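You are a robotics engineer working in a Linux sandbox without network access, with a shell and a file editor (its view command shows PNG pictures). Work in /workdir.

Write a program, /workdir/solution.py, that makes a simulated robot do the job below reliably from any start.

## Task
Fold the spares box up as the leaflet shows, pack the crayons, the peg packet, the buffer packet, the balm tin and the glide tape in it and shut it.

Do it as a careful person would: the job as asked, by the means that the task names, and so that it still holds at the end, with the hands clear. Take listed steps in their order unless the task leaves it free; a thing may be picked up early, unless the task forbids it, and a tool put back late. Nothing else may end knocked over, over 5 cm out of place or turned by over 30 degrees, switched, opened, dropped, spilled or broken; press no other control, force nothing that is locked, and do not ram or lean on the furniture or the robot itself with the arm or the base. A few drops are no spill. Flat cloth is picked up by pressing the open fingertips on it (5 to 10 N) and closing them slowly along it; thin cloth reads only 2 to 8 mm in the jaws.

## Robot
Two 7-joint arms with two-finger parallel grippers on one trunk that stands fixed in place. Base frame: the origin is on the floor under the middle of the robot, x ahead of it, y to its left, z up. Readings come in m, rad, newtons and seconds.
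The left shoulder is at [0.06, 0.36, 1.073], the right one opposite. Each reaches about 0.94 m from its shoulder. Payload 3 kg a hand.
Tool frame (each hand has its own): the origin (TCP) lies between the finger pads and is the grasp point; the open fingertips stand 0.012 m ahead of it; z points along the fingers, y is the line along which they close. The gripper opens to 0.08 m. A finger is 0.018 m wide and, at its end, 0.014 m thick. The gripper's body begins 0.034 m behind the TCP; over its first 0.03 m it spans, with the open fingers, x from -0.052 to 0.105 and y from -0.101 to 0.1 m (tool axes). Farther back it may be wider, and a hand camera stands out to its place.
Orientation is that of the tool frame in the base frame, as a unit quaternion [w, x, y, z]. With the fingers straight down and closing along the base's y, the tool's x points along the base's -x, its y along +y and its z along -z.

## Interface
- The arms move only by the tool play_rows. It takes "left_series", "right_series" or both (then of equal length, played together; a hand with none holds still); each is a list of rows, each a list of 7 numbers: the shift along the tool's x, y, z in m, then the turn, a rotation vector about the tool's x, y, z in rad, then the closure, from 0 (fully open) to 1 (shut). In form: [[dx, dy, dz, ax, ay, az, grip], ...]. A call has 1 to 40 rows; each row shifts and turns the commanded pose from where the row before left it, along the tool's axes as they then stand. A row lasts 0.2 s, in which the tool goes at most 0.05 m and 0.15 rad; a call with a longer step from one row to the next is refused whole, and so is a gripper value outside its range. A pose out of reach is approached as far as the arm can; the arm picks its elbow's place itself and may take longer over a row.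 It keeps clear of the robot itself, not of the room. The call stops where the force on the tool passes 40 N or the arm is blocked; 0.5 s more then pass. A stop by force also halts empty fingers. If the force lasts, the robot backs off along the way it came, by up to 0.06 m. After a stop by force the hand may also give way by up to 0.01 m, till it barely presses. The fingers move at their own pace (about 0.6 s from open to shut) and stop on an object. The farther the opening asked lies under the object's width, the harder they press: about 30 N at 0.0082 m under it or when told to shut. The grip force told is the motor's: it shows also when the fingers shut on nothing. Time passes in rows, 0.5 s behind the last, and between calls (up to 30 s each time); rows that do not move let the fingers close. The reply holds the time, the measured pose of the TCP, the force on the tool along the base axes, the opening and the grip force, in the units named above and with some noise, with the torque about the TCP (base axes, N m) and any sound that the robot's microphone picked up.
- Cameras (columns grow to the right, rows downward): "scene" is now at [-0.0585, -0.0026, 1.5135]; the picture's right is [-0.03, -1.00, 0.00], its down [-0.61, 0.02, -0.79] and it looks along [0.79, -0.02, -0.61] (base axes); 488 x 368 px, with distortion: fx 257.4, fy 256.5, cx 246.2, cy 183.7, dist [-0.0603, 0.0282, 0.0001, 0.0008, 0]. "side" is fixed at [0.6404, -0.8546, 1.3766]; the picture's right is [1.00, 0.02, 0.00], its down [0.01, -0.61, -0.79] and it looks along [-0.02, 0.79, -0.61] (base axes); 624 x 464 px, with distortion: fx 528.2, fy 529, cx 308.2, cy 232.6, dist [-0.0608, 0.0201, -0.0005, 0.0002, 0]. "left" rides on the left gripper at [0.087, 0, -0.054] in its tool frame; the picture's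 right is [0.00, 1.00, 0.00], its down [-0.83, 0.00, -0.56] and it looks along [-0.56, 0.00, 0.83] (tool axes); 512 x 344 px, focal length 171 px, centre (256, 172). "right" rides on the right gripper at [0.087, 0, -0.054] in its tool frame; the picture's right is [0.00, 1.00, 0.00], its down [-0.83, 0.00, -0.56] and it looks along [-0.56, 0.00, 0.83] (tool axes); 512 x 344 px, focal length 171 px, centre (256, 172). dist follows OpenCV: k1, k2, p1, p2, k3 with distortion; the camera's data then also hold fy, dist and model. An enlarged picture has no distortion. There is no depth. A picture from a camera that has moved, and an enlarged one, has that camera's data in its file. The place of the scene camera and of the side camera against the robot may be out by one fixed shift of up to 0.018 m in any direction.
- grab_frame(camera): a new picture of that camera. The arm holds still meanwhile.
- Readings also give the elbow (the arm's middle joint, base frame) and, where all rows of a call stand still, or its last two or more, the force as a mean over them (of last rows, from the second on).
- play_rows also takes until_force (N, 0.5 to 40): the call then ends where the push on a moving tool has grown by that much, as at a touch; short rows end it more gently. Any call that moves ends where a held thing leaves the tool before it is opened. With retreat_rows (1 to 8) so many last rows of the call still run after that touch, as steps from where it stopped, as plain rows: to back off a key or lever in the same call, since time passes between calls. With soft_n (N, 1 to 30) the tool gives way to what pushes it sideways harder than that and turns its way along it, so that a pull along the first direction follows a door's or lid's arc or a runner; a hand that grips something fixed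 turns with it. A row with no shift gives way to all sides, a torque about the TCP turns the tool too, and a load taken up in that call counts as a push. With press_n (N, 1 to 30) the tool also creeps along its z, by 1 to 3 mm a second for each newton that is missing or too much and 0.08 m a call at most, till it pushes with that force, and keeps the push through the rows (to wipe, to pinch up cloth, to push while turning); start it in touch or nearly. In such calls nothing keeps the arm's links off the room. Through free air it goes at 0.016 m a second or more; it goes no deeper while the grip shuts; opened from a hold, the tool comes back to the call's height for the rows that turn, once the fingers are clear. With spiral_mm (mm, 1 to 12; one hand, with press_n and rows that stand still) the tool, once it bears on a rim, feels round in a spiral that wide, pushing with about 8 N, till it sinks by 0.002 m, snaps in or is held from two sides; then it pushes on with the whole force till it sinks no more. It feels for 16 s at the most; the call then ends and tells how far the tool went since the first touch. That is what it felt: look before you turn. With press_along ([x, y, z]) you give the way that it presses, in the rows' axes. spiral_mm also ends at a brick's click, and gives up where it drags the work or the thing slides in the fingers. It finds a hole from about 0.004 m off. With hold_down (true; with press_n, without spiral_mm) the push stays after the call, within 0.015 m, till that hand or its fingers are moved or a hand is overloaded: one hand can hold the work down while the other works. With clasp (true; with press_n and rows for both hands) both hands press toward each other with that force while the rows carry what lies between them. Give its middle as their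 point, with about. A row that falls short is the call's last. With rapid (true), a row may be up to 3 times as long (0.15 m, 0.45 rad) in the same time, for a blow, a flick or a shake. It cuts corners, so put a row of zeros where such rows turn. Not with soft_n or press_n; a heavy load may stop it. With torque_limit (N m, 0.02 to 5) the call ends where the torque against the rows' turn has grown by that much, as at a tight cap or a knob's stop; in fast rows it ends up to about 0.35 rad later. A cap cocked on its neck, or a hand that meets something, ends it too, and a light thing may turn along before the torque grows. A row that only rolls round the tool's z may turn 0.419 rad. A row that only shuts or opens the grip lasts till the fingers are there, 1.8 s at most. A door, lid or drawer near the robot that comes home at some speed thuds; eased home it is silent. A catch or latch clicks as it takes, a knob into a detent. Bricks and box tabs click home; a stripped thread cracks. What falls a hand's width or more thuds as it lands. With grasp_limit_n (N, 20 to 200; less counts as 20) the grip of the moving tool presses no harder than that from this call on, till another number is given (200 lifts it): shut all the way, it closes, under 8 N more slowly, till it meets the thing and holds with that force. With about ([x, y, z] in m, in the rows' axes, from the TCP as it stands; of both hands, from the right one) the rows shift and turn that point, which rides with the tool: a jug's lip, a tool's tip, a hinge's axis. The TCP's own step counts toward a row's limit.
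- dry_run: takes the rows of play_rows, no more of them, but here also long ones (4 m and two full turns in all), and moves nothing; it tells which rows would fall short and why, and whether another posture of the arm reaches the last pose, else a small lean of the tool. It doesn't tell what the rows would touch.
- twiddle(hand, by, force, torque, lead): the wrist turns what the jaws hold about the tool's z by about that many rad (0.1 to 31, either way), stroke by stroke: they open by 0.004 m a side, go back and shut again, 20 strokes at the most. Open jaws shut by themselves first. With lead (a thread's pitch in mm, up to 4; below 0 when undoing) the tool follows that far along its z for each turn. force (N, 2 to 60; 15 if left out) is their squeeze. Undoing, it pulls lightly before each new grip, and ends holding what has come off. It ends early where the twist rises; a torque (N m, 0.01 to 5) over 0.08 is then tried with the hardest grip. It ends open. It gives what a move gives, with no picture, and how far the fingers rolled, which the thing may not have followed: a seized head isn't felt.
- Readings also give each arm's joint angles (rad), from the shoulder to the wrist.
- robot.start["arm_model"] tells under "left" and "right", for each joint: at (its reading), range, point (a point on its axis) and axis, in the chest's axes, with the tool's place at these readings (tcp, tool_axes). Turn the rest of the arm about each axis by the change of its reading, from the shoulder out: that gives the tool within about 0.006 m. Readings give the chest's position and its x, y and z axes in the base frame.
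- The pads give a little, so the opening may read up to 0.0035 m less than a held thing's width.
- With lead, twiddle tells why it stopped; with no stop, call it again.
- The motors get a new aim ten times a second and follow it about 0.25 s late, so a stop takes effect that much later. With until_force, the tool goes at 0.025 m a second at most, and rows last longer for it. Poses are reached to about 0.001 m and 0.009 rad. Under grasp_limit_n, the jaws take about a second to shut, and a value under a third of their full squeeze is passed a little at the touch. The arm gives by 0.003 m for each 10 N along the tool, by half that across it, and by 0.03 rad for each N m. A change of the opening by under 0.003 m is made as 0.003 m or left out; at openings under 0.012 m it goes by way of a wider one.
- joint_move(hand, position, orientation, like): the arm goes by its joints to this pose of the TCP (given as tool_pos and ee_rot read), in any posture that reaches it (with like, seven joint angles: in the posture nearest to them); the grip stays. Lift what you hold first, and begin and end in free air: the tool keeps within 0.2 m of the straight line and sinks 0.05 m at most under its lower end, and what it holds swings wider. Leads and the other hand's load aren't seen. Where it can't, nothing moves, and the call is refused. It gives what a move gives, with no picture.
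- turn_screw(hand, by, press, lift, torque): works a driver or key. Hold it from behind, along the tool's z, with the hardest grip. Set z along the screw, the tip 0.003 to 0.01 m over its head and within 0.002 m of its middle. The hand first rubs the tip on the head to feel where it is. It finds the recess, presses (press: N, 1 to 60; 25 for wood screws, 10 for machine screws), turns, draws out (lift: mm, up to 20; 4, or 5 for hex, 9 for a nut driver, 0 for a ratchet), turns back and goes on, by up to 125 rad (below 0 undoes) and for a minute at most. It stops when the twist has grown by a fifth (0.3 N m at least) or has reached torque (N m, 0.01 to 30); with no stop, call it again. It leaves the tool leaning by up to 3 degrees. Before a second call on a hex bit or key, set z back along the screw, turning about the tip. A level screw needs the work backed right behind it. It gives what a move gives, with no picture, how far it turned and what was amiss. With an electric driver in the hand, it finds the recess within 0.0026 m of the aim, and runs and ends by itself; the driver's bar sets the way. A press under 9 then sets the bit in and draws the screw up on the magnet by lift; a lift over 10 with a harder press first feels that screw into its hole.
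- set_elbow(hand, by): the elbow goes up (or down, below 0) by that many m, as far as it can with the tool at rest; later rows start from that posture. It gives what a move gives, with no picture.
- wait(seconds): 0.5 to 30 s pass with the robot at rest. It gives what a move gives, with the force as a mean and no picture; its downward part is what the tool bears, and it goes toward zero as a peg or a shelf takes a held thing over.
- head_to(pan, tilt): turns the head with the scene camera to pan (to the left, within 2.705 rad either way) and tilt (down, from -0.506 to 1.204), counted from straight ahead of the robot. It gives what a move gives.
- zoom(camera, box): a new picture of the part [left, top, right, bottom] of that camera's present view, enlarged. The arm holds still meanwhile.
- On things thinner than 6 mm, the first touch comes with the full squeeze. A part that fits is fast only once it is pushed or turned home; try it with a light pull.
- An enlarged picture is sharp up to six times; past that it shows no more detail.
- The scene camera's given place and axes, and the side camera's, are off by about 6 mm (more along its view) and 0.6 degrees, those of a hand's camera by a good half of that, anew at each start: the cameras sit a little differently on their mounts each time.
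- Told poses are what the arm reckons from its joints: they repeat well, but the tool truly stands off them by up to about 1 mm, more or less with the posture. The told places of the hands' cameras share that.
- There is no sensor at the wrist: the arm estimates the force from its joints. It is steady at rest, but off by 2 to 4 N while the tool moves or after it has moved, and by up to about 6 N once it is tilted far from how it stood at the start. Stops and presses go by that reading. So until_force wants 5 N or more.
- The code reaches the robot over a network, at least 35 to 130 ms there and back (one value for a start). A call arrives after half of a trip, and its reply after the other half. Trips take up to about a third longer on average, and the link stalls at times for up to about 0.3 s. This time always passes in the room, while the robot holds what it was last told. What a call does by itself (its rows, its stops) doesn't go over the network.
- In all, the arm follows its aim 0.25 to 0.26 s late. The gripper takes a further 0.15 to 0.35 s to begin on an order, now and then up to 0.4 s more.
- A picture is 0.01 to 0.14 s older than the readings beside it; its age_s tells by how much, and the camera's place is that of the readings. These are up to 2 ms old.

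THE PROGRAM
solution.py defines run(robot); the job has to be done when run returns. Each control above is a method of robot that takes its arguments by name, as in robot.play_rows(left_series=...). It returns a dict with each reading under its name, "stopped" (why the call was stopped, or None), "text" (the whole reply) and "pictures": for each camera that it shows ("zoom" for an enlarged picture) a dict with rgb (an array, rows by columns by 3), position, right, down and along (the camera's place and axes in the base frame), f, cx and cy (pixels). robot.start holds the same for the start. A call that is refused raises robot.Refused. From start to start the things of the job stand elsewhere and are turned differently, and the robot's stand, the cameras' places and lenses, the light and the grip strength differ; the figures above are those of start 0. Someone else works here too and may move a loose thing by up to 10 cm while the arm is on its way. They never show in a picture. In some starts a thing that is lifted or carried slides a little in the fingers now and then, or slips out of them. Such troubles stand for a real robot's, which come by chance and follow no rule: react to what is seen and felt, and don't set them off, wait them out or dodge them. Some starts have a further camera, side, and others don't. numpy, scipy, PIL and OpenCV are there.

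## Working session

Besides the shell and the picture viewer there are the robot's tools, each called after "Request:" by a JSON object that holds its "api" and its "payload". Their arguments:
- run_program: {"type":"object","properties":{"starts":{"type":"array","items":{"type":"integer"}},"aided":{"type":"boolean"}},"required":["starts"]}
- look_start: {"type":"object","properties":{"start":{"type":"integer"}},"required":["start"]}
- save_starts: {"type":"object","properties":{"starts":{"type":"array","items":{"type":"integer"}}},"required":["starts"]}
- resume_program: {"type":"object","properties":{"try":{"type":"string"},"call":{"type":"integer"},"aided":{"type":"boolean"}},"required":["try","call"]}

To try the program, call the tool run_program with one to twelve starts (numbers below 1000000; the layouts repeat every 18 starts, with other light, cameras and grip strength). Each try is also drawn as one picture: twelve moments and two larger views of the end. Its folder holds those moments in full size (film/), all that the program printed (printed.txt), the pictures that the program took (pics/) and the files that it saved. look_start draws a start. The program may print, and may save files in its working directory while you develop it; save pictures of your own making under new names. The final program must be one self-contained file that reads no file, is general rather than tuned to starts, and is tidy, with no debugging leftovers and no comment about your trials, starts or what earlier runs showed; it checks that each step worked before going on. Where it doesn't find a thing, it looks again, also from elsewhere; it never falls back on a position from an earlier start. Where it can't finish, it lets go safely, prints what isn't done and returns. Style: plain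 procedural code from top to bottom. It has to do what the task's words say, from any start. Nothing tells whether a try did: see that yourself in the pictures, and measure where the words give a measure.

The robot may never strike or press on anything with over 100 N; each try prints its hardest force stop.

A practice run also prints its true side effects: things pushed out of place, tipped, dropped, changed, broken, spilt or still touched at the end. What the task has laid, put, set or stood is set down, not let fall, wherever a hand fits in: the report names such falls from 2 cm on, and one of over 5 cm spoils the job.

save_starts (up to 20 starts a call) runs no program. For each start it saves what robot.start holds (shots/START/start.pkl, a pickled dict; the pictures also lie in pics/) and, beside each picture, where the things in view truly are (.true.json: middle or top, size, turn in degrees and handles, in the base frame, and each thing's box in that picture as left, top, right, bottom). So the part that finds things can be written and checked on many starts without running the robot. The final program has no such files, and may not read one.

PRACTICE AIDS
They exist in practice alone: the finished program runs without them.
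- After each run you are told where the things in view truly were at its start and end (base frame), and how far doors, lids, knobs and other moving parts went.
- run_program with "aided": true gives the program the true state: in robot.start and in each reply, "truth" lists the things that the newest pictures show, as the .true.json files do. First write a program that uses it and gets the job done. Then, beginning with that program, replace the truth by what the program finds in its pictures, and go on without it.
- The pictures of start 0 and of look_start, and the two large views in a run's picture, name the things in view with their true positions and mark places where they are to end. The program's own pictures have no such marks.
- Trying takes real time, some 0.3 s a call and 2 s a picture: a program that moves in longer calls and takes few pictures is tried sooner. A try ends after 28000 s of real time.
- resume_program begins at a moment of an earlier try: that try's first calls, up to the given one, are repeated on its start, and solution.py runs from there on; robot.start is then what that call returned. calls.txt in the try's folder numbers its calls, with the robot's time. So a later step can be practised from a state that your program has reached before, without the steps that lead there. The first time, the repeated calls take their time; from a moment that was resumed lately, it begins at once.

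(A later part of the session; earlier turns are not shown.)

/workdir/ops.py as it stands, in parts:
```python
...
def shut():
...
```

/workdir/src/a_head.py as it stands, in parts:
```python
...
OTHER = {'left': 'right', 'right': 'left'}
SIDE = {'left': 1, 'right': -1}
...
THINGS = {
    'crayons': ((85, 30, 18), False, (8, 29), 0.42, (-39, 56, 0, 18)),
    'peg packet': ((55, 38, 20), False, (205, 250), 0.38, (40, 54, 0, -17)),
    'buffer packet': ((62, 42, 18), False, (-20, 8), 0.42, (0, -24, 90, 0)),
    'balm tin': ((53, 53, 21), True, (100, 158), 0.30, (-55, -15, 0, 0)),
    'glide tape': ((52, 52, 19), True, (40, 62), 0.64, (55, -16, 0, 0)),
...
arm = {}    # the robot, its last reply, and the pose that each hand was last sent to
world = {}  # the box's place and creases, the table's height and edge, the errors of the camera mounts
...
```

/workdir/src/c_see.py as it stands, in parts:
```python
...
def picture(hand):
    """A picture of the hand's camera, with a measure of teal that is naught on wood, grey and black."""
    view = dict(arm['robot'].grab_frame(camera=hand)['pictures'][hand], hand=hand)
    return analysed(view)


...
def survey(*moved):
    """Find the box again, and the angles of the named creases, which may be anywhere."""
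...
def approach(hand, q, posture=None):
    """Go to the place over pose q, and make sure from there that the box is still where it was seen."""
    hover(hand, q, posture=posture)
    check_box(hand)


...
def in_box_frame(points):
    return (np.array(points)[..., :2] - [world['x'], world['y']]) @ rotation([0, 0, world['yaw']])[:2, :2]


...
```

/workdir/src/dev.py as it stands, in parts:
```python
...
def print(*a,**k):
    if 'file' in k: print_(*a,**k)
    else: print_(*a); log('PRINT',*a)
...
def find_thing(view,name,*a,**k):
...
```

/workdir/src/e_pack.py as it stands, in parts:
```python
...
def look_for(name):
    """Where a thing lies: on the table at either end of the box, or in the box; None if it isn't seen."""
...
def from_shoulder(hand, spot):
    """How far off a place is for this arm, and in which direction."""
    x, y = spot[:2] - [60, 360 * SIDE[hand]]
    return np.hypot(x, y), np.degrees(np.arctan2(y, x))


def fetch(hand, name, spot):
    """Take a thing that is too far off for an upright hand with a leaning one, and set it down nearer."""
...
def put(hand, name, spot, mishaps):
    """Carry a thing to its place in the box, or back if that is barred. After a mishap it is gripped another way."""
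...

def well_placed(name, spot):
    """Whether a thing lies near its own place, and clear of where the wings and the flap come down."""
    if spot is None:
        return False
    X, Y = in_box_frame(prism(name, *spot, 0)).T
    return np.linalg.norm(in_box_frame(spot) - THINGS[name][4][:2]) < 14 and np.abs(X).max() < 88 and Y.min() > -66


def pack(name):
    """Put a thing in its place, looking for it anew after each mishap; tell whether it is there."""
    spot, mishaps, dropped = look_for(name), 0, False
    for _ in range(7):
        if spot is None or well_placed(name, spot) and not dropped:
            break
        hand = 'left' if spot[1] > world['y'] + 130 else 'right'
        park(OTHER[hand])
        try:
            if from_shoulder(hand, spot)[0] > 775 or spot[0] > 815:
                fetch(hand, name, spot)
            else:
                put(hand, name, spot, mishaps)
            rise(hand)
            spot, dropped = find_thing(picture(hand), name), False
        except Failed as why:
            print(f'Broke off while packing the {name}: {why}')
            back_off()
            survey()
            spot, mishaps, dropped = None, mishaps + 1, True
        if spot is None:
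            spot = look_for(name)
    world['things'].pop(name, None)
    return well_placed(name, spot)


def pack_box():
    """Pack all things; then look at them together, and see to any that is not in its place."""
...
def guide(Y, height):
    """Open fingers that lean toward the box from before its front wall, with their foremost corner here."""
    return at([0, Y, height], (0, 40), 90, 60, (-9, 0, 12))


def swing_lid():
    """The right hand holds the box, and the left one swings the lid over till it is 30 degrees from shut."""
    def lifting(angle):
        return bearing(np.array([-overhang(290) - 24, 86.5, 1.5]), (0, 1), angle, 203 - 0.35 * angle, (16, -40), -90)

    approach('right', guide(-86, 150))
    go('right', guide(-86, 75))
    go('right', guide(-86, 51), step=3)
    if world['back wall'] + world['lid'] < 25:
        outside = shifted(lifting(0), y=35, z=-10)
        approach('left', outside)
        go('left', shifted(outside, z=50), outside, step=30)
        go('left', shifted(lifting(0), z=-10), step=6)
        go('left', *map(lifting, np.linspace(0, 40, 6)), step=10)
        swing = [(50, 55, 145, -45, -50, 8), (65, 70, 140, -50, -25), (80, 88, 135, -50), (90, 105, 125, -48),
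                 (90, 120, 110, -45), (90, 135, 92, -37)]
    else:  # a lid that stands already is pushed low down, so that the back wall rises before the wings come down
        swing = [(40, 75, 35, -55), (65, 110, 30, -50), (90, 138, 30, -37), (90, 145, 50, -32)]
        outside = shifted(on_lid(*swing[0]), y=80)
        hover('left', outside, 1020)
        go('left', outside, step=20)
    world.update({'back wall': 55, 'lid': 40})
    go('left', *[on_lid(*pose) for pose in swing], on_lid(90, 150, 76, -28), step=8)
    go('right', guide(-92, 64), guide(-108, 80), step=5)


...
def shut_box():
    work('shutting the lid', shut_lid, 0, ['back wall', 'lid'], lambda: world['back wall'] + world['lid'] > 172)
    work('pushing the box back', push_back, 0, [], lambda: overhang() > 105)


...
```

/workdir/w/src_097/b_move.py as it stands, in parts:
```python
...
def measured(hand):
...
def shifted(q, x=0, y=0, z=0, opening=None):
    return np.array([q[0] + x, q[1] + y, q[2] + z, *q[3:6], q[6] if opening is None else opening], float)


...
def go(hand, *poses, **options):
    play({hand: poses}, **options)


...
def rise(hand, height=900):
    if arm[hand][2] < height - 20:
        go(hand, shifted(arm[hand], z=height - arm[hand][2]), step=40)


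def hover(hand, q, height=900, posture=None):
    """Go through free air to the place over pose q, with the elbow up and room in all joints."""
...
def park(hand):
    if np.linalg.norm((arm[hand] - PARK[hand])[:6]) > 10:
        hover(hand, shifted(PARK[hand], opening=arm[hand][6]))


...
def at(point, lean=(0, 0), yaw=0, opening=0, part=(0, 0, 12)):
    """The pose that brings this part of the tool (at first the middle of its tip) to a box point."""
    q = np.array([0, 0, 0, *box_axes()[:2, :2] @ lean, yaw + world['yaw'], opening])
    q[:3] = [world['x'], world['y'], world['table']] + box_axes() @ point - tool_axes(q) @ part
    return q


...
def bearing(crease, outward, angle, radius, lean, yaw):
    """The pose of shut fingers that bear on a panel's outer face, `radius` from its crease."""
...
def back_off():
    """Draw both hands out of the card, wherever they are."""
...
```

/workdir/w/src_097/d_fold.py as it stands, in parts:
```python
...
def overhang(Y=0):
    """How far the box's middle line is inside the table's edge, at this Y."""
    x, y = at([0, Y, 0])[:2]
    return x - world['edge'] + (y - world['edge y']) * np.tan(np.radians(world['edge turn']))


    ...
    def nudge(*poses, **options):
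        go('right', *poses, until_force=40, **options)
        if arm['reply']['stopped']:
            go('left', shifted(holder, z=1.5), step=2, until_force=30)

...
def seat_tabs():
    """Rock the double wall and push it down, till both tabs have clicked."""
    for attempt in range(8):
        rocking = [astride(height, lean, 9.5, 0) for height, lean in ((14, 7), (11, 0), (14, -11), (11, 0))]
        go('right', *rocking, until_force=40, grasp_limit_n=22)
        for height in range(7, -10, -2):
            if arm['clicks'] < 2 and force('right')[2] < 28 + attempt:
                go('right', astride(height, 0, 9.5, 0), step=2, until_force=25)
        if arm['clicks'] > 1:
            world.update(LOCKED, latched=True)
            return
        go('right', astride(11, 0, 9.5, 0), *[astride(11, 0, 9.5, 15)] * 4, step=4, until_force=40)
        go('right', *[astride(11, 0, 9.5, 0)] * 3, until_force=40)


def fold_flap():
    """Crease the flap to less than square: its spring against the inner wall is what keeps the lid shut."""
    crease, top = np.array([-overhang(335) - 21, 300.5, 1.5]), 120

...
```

View /workdir/w/a.png

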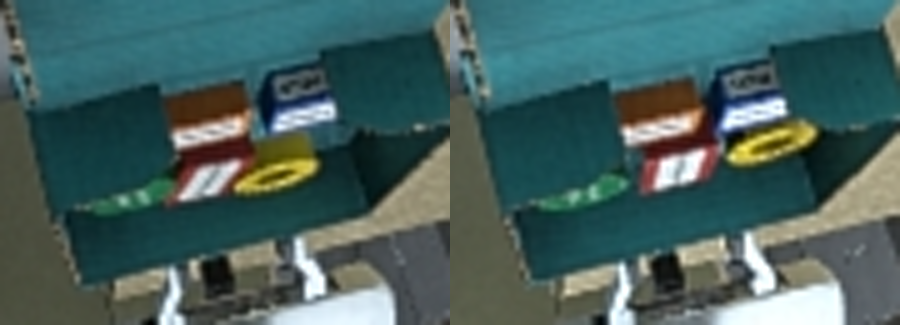

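```bash
cd /workdir && python - <<'E'
p='/workdir/src/e_pack.py'; s=open(p).read()
s=s.replace('''def well_placed(name, spot):''','''def nudge(hand, name, spot):
    """Slide a thing that lies in the box to its place, with the fingertips on its top: they may not fit beside it."""
    size, round_, _, _, (X, Y, yaw, _) = THINGS[name]
    place = in_box_frame(spot)
    askew = 0 if round_ else (spot[2] - world['yaw'] - yaw + 90) % 180 - 90
    yaw = 0 if yaw or round_ and abs(place[0]) > 60 else -90 * SIDE[hand]
    top = at([*place, size[2] + 3], yaw=yaw + askew, opening=18)
    approach(hand, top)
    go(hand, shifted(top, z=45), step=20)
    go(hand, shifted(top, z=-3), step=3, until_force=5)
    height = measured(hand)[2] - 1.5
    go(hand, np.r_[top[:2], height, top[3:]], np.r_[at([X, Y, 0])[:2], height, at([X, Y, 0], yaw=yaw, opening=18)[3:]], step=4)
    go(hand, shifted(arm[hand], z=10), step=4)


def well_placed(name, spot):''')
old=s[s.index("    for _ in range(7):\n        if spot is None or well"):s.index("        except Failed as why:\n            print(f'Broke off while packing")]
new='''    for attempt in range(8):
        if spot is None or well_placed(name, spot) and not dropped:
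            break
        hand = 'left' if spot[1] > world['y'] + 130 else 'right'
        park(OTHER[hand])
        try:
            if from_shoulder(hand, spot)[0] > 775 or spot[0] > 815:
                fetch(hand, name, spot)
            elif (np.abs(in_box_frame(spot)) < 82).all() and not well_placed(name, spot) and attempt % 4 < 3:
                nudge(hand, name, spot)
            else:
                put(hand, name, spot, mishaps)
                dropped = False
            rise(hand)
            spot = find_thing(picture(hand), name)
'''
s=s.replace(old,new)
old=s[s.index("def swing_lid():"):s.index("        outside = shifted(lifting(0), y=35")]
new='''def hold_front():
    approach('right', guide(-86, 150))
    go('right', guide(-86, 75))
    go('right', guide(-86, 51), step=3)


def anything_astray():
    """Look into the box with the left hand: is a thing seen anywhere but in its place?"""
    hover('left', [world['x'] + 70, world['y'] + 130, world['table'] + 200, -10, 0, 0, 80])
    view = picture('left')
    return any((spot := find_thing(view, name)) is not None and not well_placed(name, spot) for name in THINGS)


def swing_lid():
    """The right hand holds the box, and the left one swings the lid over till it is 30 degrees from shut."""
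    def lifting(angle):
        return bearing(np.array([-overhang(290) - 24, 86.5, 1.5]), (0, 1), angle, 203 - 0.35 * angle, (16, -40), -90)

    hold_front()
    if world['back wall'] + world['lid'] < 25:
        if anything_astray():
            back_off()
            pack_box()
            hold_front()
'''
s=s.replace(old,new)
open(p,'w').write(s)
E
./R 097_start36 shutting vis <<'E'
D['dump']=1
def spoil(name,X,Y,yaw):
    old=THINGS[name]; THINGS[name]=(*old[:4],(X,Y,yaw,0)); park('left'); spot=look_for(name); nudge('right',name,spot); rise('right'); THINGS[name]=old
    find_thing(picture('right'),name)
spoil('glide tape',36,-53,0)
spoil('balm tin',-69,-51,0)
survey()
shut_box()
E
```

```text
097_start36 531
```

Request:
{"api": "resume_program", "payload": {"try": "097_start36", "call": 531, "aided": true}}

```text
start 36: the program ran to its end; ended at 1184 s after 128 calls; force stops 0; side effects: none; picture: runs/099_start36/film.png
truly, at the start (base frame, m): spares box middle [0.691, -0.08, 0.741], turned -2.0 degrees; crayons middle [0.697, 0.306, 0.749], turned -9.0 degrees; spares box inside top [0.691, -0.079, 0.743], turned -2.0 degrees; peg packet middle [0.783, 0.339, 0.75], turned -107.0 degrees; buffer packet middle [0.624, -0.387, 0.749], turned -107.0 degrees; balm tin middle [0.729, -0.398, 0.75], turned -85.0 degrees; glide tape middle [0.924, -0.276, 0.749], turned -65.0 degrees; spares box lid flap middle [0.7, 0.241, 0.741], turned to 0.0 degrees (shut 90.0, open 0.0); spares box left lid wing middle [0.586, 0.145, 0.741], turned to 0.0 degrees (shut 90.0, open 0.0); spares box inner wall middle [0.687, -0.25, 0.741], turned to -0.0 degrees (shut 90.0, open 0.0); spares box lid middle [0.697, 0.139, 0.741], turned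 to 0.0 degrees (shut 90.0, open 0.0); spares box left front ear middle [0.566, -0.189, 0.741], turned to -0.0 degrees (shut 90.0, open 0.0); spares box wall top middle [0.687, -0.221, 0.741], turned to -0.0 degrees (shut 90.0, open 0.0); spares box front wall middle [0.688, -0.193, 0.741], turned to -0.0 degrees (shut 90.0, open 0.0); spares box left back ear middle [0.572, 0.035, 0.741], turned to 0.0 degrees (shut 90.0, open 0.0); spares box right lid wing middle [0.809, 0.139, 0.741], turned to 0.0 degrees (shut 90.0, open 0.0)
truly, at the end (base frame, m): spares box middle [0.646, -0.121, 0.741], turned 2.0 degrees; crayons middle [0.606, -0.066, 0.752], turned 2.0 degrees; spares box inside top [0.646, -0.119, 0.743], turned 2.0 degrees; peg packet middle [0.686, -0.064, 0.753], turned -177.0 degrees; buffer packet middle [0.641, -0.147, 0.752], turned -96.0 degrees; balm tin middle [0.593, -0.137, 0.753], turned -82.0 degrees; glide tape middle [0.7, -0.138, 0.752], turned -65.0 degrees; spares box wall top middle [0.649, -0.204, 0.793], turned to 81.2 degrees (shut 90.0, open 0.0); spares box front wall middle [0.649, -0.208, 0.767], turned to 89.5 degrees (shut 90.0, open 0.0); spares box inner wall middle [0.649, -0.2, 0.768], turned to 97.9 degrees (shut 90.0, open 0.0); spares box lid flap middle [0.649, -0.196, 0.769], turned to 86.6 degrees (shut 90.0, open 0.0); spares box lid middle [0.646, -0.114, 0.791], turned to 93.2 degrees (shut 90.0, open 0.0); spares box back wall middle [0.643, -0.033, 0.767], turned to 87.6 degrees (shut 90.0, open 0.0); spares box right back ear middle [0.71, -0.035, 0.766], turned to 89.5 degrees (shut 90.0, open 0.0); spares box right lid wing middle [0.737, -0.113, 0.771], turned to 92.4 degrees (shut 90.0, open 0.0);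 spares box right side middle [0.742, -0.117, 0.767], turned to 91.3 degrees (shut 90.0, open 0.0)
truly, parts that move: spares box lid flap turns from 90 (shut) to 0 (open) degrees: 0 at the start, 0 to 108.2 on the way, 86.6 at the end; spares box left lid wing turns from 90 (shut) to 0 (open) degrees: 0 at the start, 0 to 93.7 on the way, 93.6 at the end; spares box inner wall turns from 90 (shut) to 0 (open) degrees: -0 at the start, -0 to 98 on the way, 97.9 at the end; spares box lid turns from 90 (shut) to 0 (open) degrees: 0 at the start, 0 to 93.5 on the way, 93.2 at the end; spares box left front ear turns from 90 (shut) to 0 (open) degrees: -0 at the start, -0 to 89.6 on the way, 89.6 at the end; spares box wall top turns from 90 (shut) to 0 (open) degrees: -0 at the start, -0 to 81.2 on the way, 81.2 at the end; spares box front wall turns from 90 (shut) to 0 (open) degrees: -0 at the start, -0 to 89.5 on the way, 89.5 at the end; spares box left back ear turns from 90 (shut) to 0 (open) degrees: 0 at the start, 0 to 89.5 on the way, 89.5 at the end
```

```bash
cd /workdir && ./N 099_start36 531 900 130 | grep -E 'nudge|THING|STEP|SEE|PRINT|^!|FAILED|shut_box>shut_lid' | grep -v -E 'hover' | sed -E 's/q\[[^]]*\]//g; s/sN=.*eFf=[^ ]*//; s/w[0-9.]+ //' | cut -c1-110
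```

```text
THING glide tape [629 -135 -63] [1.1 1.1 67 ]
CHECK right nudge 264 316 [-3.1 -4.8 -0.4]
.#538 spoil>nudge R z67.4  F [1 0 0] [2 -1 -1] 
!#539 spoil>nudge R z22.5  F [1 -0 0] [2 0 -0] stopped in row 16 (right hand): the force on the to
.#540 spoil>nudge R z22.5  F [1 -0 0] [3 -0 3] 
.#541 spoil>nudge R z31.1  F [0 0 0] [3 -0 0] 
THING glide tape [612 -174 -64] [2.7 0.9 75.4]
THING balm tin [518 -142 -82] None
THING balm tin [518 -142 -82] [2.4 0.5 -86.6]
CHECK right nudge 265 304 [-0.5 -3.6 -0.4]
.#552 spoil>nudge R z68.5  F [2 0 -2] [2 -2 -1] 
!#553 spoil>nudge R z24.6  F [2 0 -1] [4 -2 -2] stopped in row 16 (right hand): the force on the t
.#554 spoil>nudge R z24.4  F [-0 1 -0] [4 2 4] 
.#555 spoil>nudge R z32.7  F [-0 0 -0] [2 0 0] 
THING balm tin [506 -176 -82] [1.3 -2.1 -86.9]
SEE #562 True 650/710 1s [572.4 -126 2.7] err[3.1 0.5 0.4]  eNb=85(+3) eFb=87(+3) h1=90(+4) h2=81 h3=98 f
STEP shutting the lid #562
THING crayons [529 -72 2] [1.4 -1.9 -0.6]
THING peg packet [609 -70 -177] [2.3 -2.7 -0.2]
THING buffer packet [565 -152 -95] [1.8 -2.9 1.1]
THING balm tin [506 -176 -82] [2 -3 88.1]
STEP pack crayons #572
THING crayons [529 -72 2] None
THING crayons [529 -72 2] [1.5 1.3 -0.1]
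STEP pack peg packet #579
THING peg packet [609 -70 -177] [3 -3.7 0.6]
STEP pack buffer packet #582
THING buffer packet [565 -152 -95] [0.5 2.3 0.4]
STEP pack balm tin #585
THING balm tin [506 -176 -82] None
THING balm tin [506 -176 -82] [2.5 -1.3 86.5]
CHECK right nudge 423 467 [-0.1 -1.5 -0.3]
.#593 pack>nudge R z68.7  F [-1 -1 -1] [3 -2 0] 
!#594 pack>nudge R z24.7  F [-1 -1 -1] [4 -2 0] stopped in row 16 (right hand): the force on the tool
.#595 pack>nudge R z24.4  F [-1 -1 -0] [3 -2 4] 
.#596 pack>nudge R z32.6  F [-1 -1 -0] [0 -0 -1] 
THING balm tin [516 -143 -82] [2.4 0.1 -85.7]
STEP pack glide tape #598
THING glide tape [610 -177 -64] None
THING glide tape [610 -177 -64] [4.3 2.1 61.2]
CHECK right nudge 231 338 [-0.1 0 -0.1]
.#607 pack>nudge R z67.2  F [0 -0 0] [2 -2 1] 
!#608 pack>nudge R z22.4  F [1 -1 0] [3 -1 -0] stopped in row 16 (right hand): the force on the too
.#609 pack>nudge R z22.4  F [1 -0 -0] [2 -3 6] 
.#610 pack>nudge R z30.3  F [1 -0 -0] [3 -0 -0] 
THING glide tape [622 -143 -64] [2.7 1.4 68.4]
SEE #617 True 653/712 1s [572.7 -125.9 2.5] err[3.3 0.3 0 ]  eNb=85(+3) eFb=87 h1=90(+4) h2=81 h3=98 fl=7
THING crayons [529 -72 2] [3.4 -2 1 ]
THING peg packet [609 -70 -177] [3.7 -1.3 -0.1]
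THING buffer packet [564 -152 -95] [5.1 -0.7 -1 ]
THING balm tin [516 -143 -82] [4 1 77.6]
THING glide tape [622 -143 -64] [5.2 -0.6 72.6]
.#639 shut_box>shut_lid L z55.2  F [0 -0 2] [5 -2 2] h594 fl86
.#641 shut_box>shut_lid L z70.2  F [-0 -1 -1] [5 -2 2] 
SEE #648 True 685/740 6s [575.6 -127.2 2 ] err[3.9 -2.8 0.3]  eNb=90 eFb=90 h1=90(+4) h2=81 h3=98 h4=88 h
STEP pushing the box back #648
SEE #659 True 705/777 1s [649.9 -123.4 2.6] err[3.8 -2.7 0.5]  eNb=90 eFb=90 h1=90(+4) h2=81 h3=98 h4=88 
```

```bash
cd /workdir && cat B && wc -l src/*.py && ./B final && wc -l solution.py && python -m pyflakes solution.py; cat src/a_head.py
```

```text
#!/bin/bash
# B truth|half|vis|final
cd /workdir; cat src/a_head.py src/b_move.py src/c_see.py src/d_fold.py src/e_pack.py > solution.py
[ $1 = final ] && exit
cat src/dev.py >> solution.py
case $1 in truth) echo "USE_TRUTH=True";; half) echo "USE_TRUTH=1";; *) echo "USE_TRUTH=False";; esac >> solution.py
   84 src/a_head.py
  163 src/b_move.py
  370 src/c_see.py
  334 src/d_fold.py
  110 src/dev.py
  307 src/e_pack.py
 1368 total
1258 solution.py
"""Fold the spares box up, pack the five things in it and shut it.

Lengths are in mm, angles in degrees. A pose is [x, y, z, lean in x, lean in y, yaw, opening].
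Box points are (X, Y, height over the table) from the middle of its floor: X away from the robot,
Y toward the lid. Folded card springs back, so each crease is bent well past its final angle.
"""
import cv2
import numpy as np
from scipy.ndimage import map_coordinates
from scipy.optimize import least_squares, minimize
from scipy.spatial.transform import Rotation

HANDS = ('left', 'right')
OTHER = {'left': 'right', 'right': 'left'}
SIDE = {'left': 1, 'right': -1}
PARK = {'left': [450, 350, 1000, 0, 0, 0, 0], 'right': [450, -420, 1000, 0, 0, 0, 0]}
WORKPLACE = (680, -100, 740)  # the part of the table top round which the blank is searched for
ELBOW_AHEAD = [0.35, 0, 0.26, 2.7, -2.35, 0.5, -3.3]  # joint angles (rad) for reaching under the table's edge
SKEW = 2  # the box is worked on slightly askew, so that none of its edges can catch along the table's edge
CLEAR_VIEW = (505, 290)  # columns and rows of a hand's picture; the gripper's body fills the rows below
MOUNT = {hand: [f'{hand} {k}' for k in ('dx', 'dy', 'dz', 'rx', 'ry', 'rz')] for hand in HANDS}


def across(*half):
    """The outline that is made of these corners and their mirror images."""
    return [*half, *[(-x, y) for x, y in half[::-1]]]


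# The flat blank. Name: the panel that it hangs on, and its outline, which begins with the crease.
PANELS = {
    'floor': (None, across((96.3, -86.5), (96.3, 86.5))),
    'front wall': ('floor', [(-97.3, -86.5), (97.3, -86.5), (97.3, -137.7), (-97.3, -137.7)]),
    'wall top': ('front wall', [(-93.6, -137.7), (93.6, -137.7), (93.3, -144.5), (-93.3, -144.5)]),
    'inner wall': ('wall top', [(-93.3, -144.5), (93.3, -144.5), (90.3, -192.8), (-90.3, -192.8)]),
    'back wall': ('floor', [(-96, 86.5), (96, 86.5), (96, 137.6), (-96, 137.6)]),
    'lid': ('back wall', [(-92.3, 137.6), (92.3, 137.6), (92.3, 300.5), (-92.3, 300.5)]),
    'flap': ('lid', [(-87, 300.5), (87, 300.5), (75, 344.2), (-75, 344.2)]),
}
for end, s in (('near', -1), ('far', 1)):
    PANELS[f'{end} side'] = ('floor', [(s * x, y) for x, y in ((96.3, -83), (96.3, 83), (146.8, 83), (146.8, -83))])
    PANELS[f'{end} wing'] = ('lid', [(s * x, y) for x, y in (
        (92.3, 145.5), (92.3, 295), (134.5, 279), (134.5, 193), (122, 167), (107, 151))])
    for wall, e in (('front', -1), ('back', 1)):
        PANELS[f'{end} {wall} ear'] = (f'{end} side', [(s * x, e * y) for x, y in (
            (99, 83), (145, 83), (145, 122), (135, 142.3), (99, 142.3))])
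# The panels that stay square once the inner wall has clicked into the floor.
LOCKED = {'front wall': 89.5, 'wall top': 80.5, 'inner wall': 99, 'near side': 90, 'far side': 90,
          'near front ear': 89.6, 'far front ear': 89.6}

# Name: size, whether it is round, hues (degrees), least saturation, then its place in the box:
# X and Y of its middle, the hand's yaw there, and how far along the thing from its middle it is gripped.
THINGS = {
    'crayons': ((85, 30, 18), False, (8, 29), 0.42, (-39, 56, 0, 18)),
    'peg packet': ((55, 38, 20), False, (205, 250), 0.38, (40, 54, 0, -17)),
    'buffer packet': ((62, 42, 18), False, (-20, 8), 0.42, (0, -24, 90, 0)),
    'balm tin': ((53, 53, 21), True, (100, 158), 0.30, (-55, -15, 0, 0)),
    'glide tape': ((52, 52, 19), True, (40, 62), 0.64, (55, -16, 0, 0)),
}
WOOD = np.array([1.15, 1.04, 0.81])  # the table's red, green and blue, on which pictures are balanced

arm = {}    # the robot, its last reply, and the pose that each hand was last sent to
world = {}  # the box's place and creases, the table's height and edge, the errors of the camera mounts


class Failed(Exception):
    """A step did not work."""


def sin(a):
    return np.sin(np.radians(a))


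def cos(a):
    return np.cos(np.radians(a))


def rotation(vector):
    return Rotation.from_rotvec(vector, degrees=True).as_matrix()


def unit(v):
    return v / np.linalg.norm(v, axis=-1, keepdims=True)
python3.13: No module named pyflakes
```

```bash
cd /workdir && cat src/b_move.py
```

```text
# ---------------------------------------------------------------- moving

def tool_axes(q):
    return rotation([q[4], -q[3], 0]) @ rotation([0, 0, q[5]]) @ np.diag([-1, 1, -1])


def measured(hand):
    reply = arm['reply']
    axes = Rotation.from_quat(np.roll(reply[hand + '_ee_rot'], -1)).as_matrix()
    aside = max(np.hypot(*axes[:2, 2]), 1e-9)
    lean = axes[:2, 2] / aside * np.degrees(np.arctan2(aside, -axes[2, 2]))
    spin = tool_axes([0, 0, 0, *lean, 0]).T @ axes
    near = arm[hand][5]
    yaw = near + (180 - np.degrees(np.arctan2(spin[1, 0], spin[0, 0])) - near) % 360 - 180
    return np.array([*1000 * np.array(reply[hand + '_tool_pos']), *lean, yaw, 1000 * reply[hand + '_width']])


def force(hand):
    return np.array(arm['reply'][hand + '_ft_force'])


def shifted(q, x=0, y=0, z=0, opening=None):
    return np.array([q[0] + x, q[1] + y, q[2] + z, *q[3:6], q[6] if opening is None else opening], float)


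def play(ways, step=30, **options):
    """Take each hand through its list of poses, with at most `step` mm and 8 degrees a row."""
    ways = {hand: np.vstack([arm[hand], way]) for hand, way in ways.items()}
    legs = np.diff(list(ways.values()), axis=1)
    counts = np.maximum(np.linalg.norm(legs[..., :3], axis=2) / step, np.linalg.norm(legs[..., 3:6], axis=2) / 8)
    counts = np.maximum(np.ceil(counts.max(axis=0) - 1e-6), 1).astype(int)
    rows = {hand: [] for hand in ways}
    for hand, way in ways.items():
        for begin, finish, count in zip(way, way[1:], counts):
            poses = np.linspace(begin, finish, count + 1)
            for a, b in zip(poses, poses[1:]):
                back = tool_axes(a).T
                turn = Rotation.from_matrix(back @ tool_axes(b)).as_rotvec()
                rows[hand].append(np.r_[back @ (b - a)[:3] / 1000, turn, np.clip(1 - b[6] / 80, 0, 1)].tolist())
    short = False
    for i in range(0, counts.sum(), 40):
        reply = arm['reply'] = arm['robot'].play_rows(**{h + '_series': rows[h][i:i + 40] for h in ways}, **options)
        arm['clicks'] += reply['text'].count('click')
        short = short or 'out of reach' in reply['text'] or 'would meet' in reply['text']
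        if reply['stopped']:
            break
    for hand, way in ways.items():
        arm[hand] = way[-1].copy()
    if reply['stopped'] or short:
        missed = max(np.linalg.norm((measured(hand) - arm[hand])[:3]) for hand in ways)
        for hand in HANDS if reply['stopped'] else ways:
            arm[hand][:6] = measured(hand)[:6]
        if 'until_force' not in options and (reply['stopped'] or missed > 8):
            raise Failed(reply['stopped'] or 'a pose is out of reach')


def go(hand, *poses, **options):
    play({hand: poses}, **options)


def grip(hand, opening, **options):
    go(hand, shifted(arm[hand], opening=opening), **options)


def wait(seconds):
    arm['reply'] = arm['robot'].wait(seconds=seconds)


def rise(hand, height=900):
    if arm[hand][2] < height - 20:
        go(hand, shifted(arm[hand], z=height - arm[hand][2]), step=40)


def hover(hand, q, height=900, posture=None):
    """Go through free air to the place over pose q, with the elbow up and room in all joints."""
    rise(hand, height)
    if abs(q[6] - arm[hand][6]) > 2:
        grip(hand, q[6])
    q = shifted(q, z=max(height - q[2], 0))
    wrist = q[:3] - 200 * tool_axes(q)[:, 2]
    inward = np.arctan2(360 - SIDE[hand] * wrist[1], wrist[0] - 60)
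    roll = np.clip(inward + SIDE[hand] * np.radians(q[5]), -3.6, 2.0)
    try:
        arm['reply'] = arm['robot'].joint_move(
            hand=hand, position=(q[:3] / 1000).tolist(), like=posture or [float(inward), 0.2, 0, 2, 0, 1, float(roll)],
            orientation=np.roll(Rotation.from_matrix(tool_axes(q)).as_quat(), 1).tolist())
    except arm['robot'].Refused:
        go(hand, q, step=40)
        return
    arm[hand] = q
    if arm['reply']['stopped']:
        arm[hand][:6] = measured(hand)[:6]
        raise Failed(arm['reply']['stopped'])


def park(hand):
    if np.linalg.norm((arm[hand] - PARK[hand])[:6]) > 10:
        hover(hand, shifted(PARK[hand], opening=arm[hand][6]))


def box_axes():
    return rotation([0, 0, world['yaw']])


def at(point, lean=(0, 0), yaw=0, opening=0, part=(0, 0, 12)):
    """The pose that brings this part of the tool (at first the middle of its tip) to a box point."""
    q = np.array([0, 0, 0, *box_axes()[:2, :2] @ lean, yaw + world['yaw'], opening])
    q[:3] = [world['x'], world['y'], world['table']] + box_axes() @ point - tool_axes(q) @ part
    return q


def lowest_at(point, lean, yaw, opening=0):
    """As `at`, but the fingers' lowest corner has the point's height."""
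    q = at(point, lean, yaw, opening)
    return shifted(q, z=np.abs(tool_axes(q)[2, :2]) @ [9, opening / 2 + 14])


def bearing(crease, outward, angle, radius, lean, yaw):
    """The pose of shut fingers that bear on a panel's outer face, `radius` from its crease."""
    along = np.array([*cos(angle) * np.array(outward), sin(angle)])
    normal = np.array([*sin(angle) * np.array(outward), -cos(angle)])
    into = -tool_axes(at(crease, lean, yaw)).T @ box_axes() @ normal
    corner = [9, 14] * np.clip(4 * into[:2], -1, 1)
    return at(crease + radius * along + 1.5 * normal, lean, yaw, 0, (*corner, 12))


def hold(hand, spot, lean, yaw, opening=56, push=22, top=3):
    """Press the card down with the fingertips, and leave the hand so."""
    def over(height):
        return lowest_at([*spot, top + height], lean, yaw, opening)

    approach(hand, over(130))
    go(hand, over(60), over(12), step=40)
    go(hand, over(3), step=4)
    idle = force(hand)
    sag = np.r_[unit(over(0)[:2] - [60, 360 * SIDE[hand]]) / 4, 1]
    go(hand, shifted(over(0), *-7 * sag), step=4)
    for _ in range(2):
        felt = force(hand) - idle
        deeper = np.clip((push - felt[2]) / 2.6, -4, 4)
        go(hand, shifted(arm[hand], *np.r_[np.clip(felt[:2] / 5, -2, 2), 0] - deeper * sag), step=4)


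def crease_for(hand, normal, seconds=8):
    """Make up for the arm's give against a panel with this outward normal, and let the crease set."""
    goal, normal = arm[hand][:3].copy(), box_axes() @ normal
    for _ in range(3):
        if np.linalg.norm(force(hand)) < 20:
            go(hand, shifted(arm[hand], *normal * np.clip((goal - measured(hand)[:3]) @ normal, -5, 5)), step=3)
    wait(seconds)


def back_off():
    """Draw both hands out of the card, wherever they are."""
    arm.update({hand: measured(hand) for hand in HANDS})
    low = [hand for hand in HANDS if arm[hand][2] < 880]
    for hand in sorted(low, key=lambda h: force(h)[2]):
        grip(hand, min(arm[hand][6] + 14, 80), until_force=40)
        go(hand, shifted(arm[hand], *-55 * tool_axes(arm[hand])[:, 2]), step=10, until_force=30)
    for hand in sorted(low, key=lambda h: np.hypot(*arm[h][3:5])):
        go(hand, shifted(arm[hand], y=30 * SIDE[hand], z=930 - arm[hand][2]), until_force=30)
```

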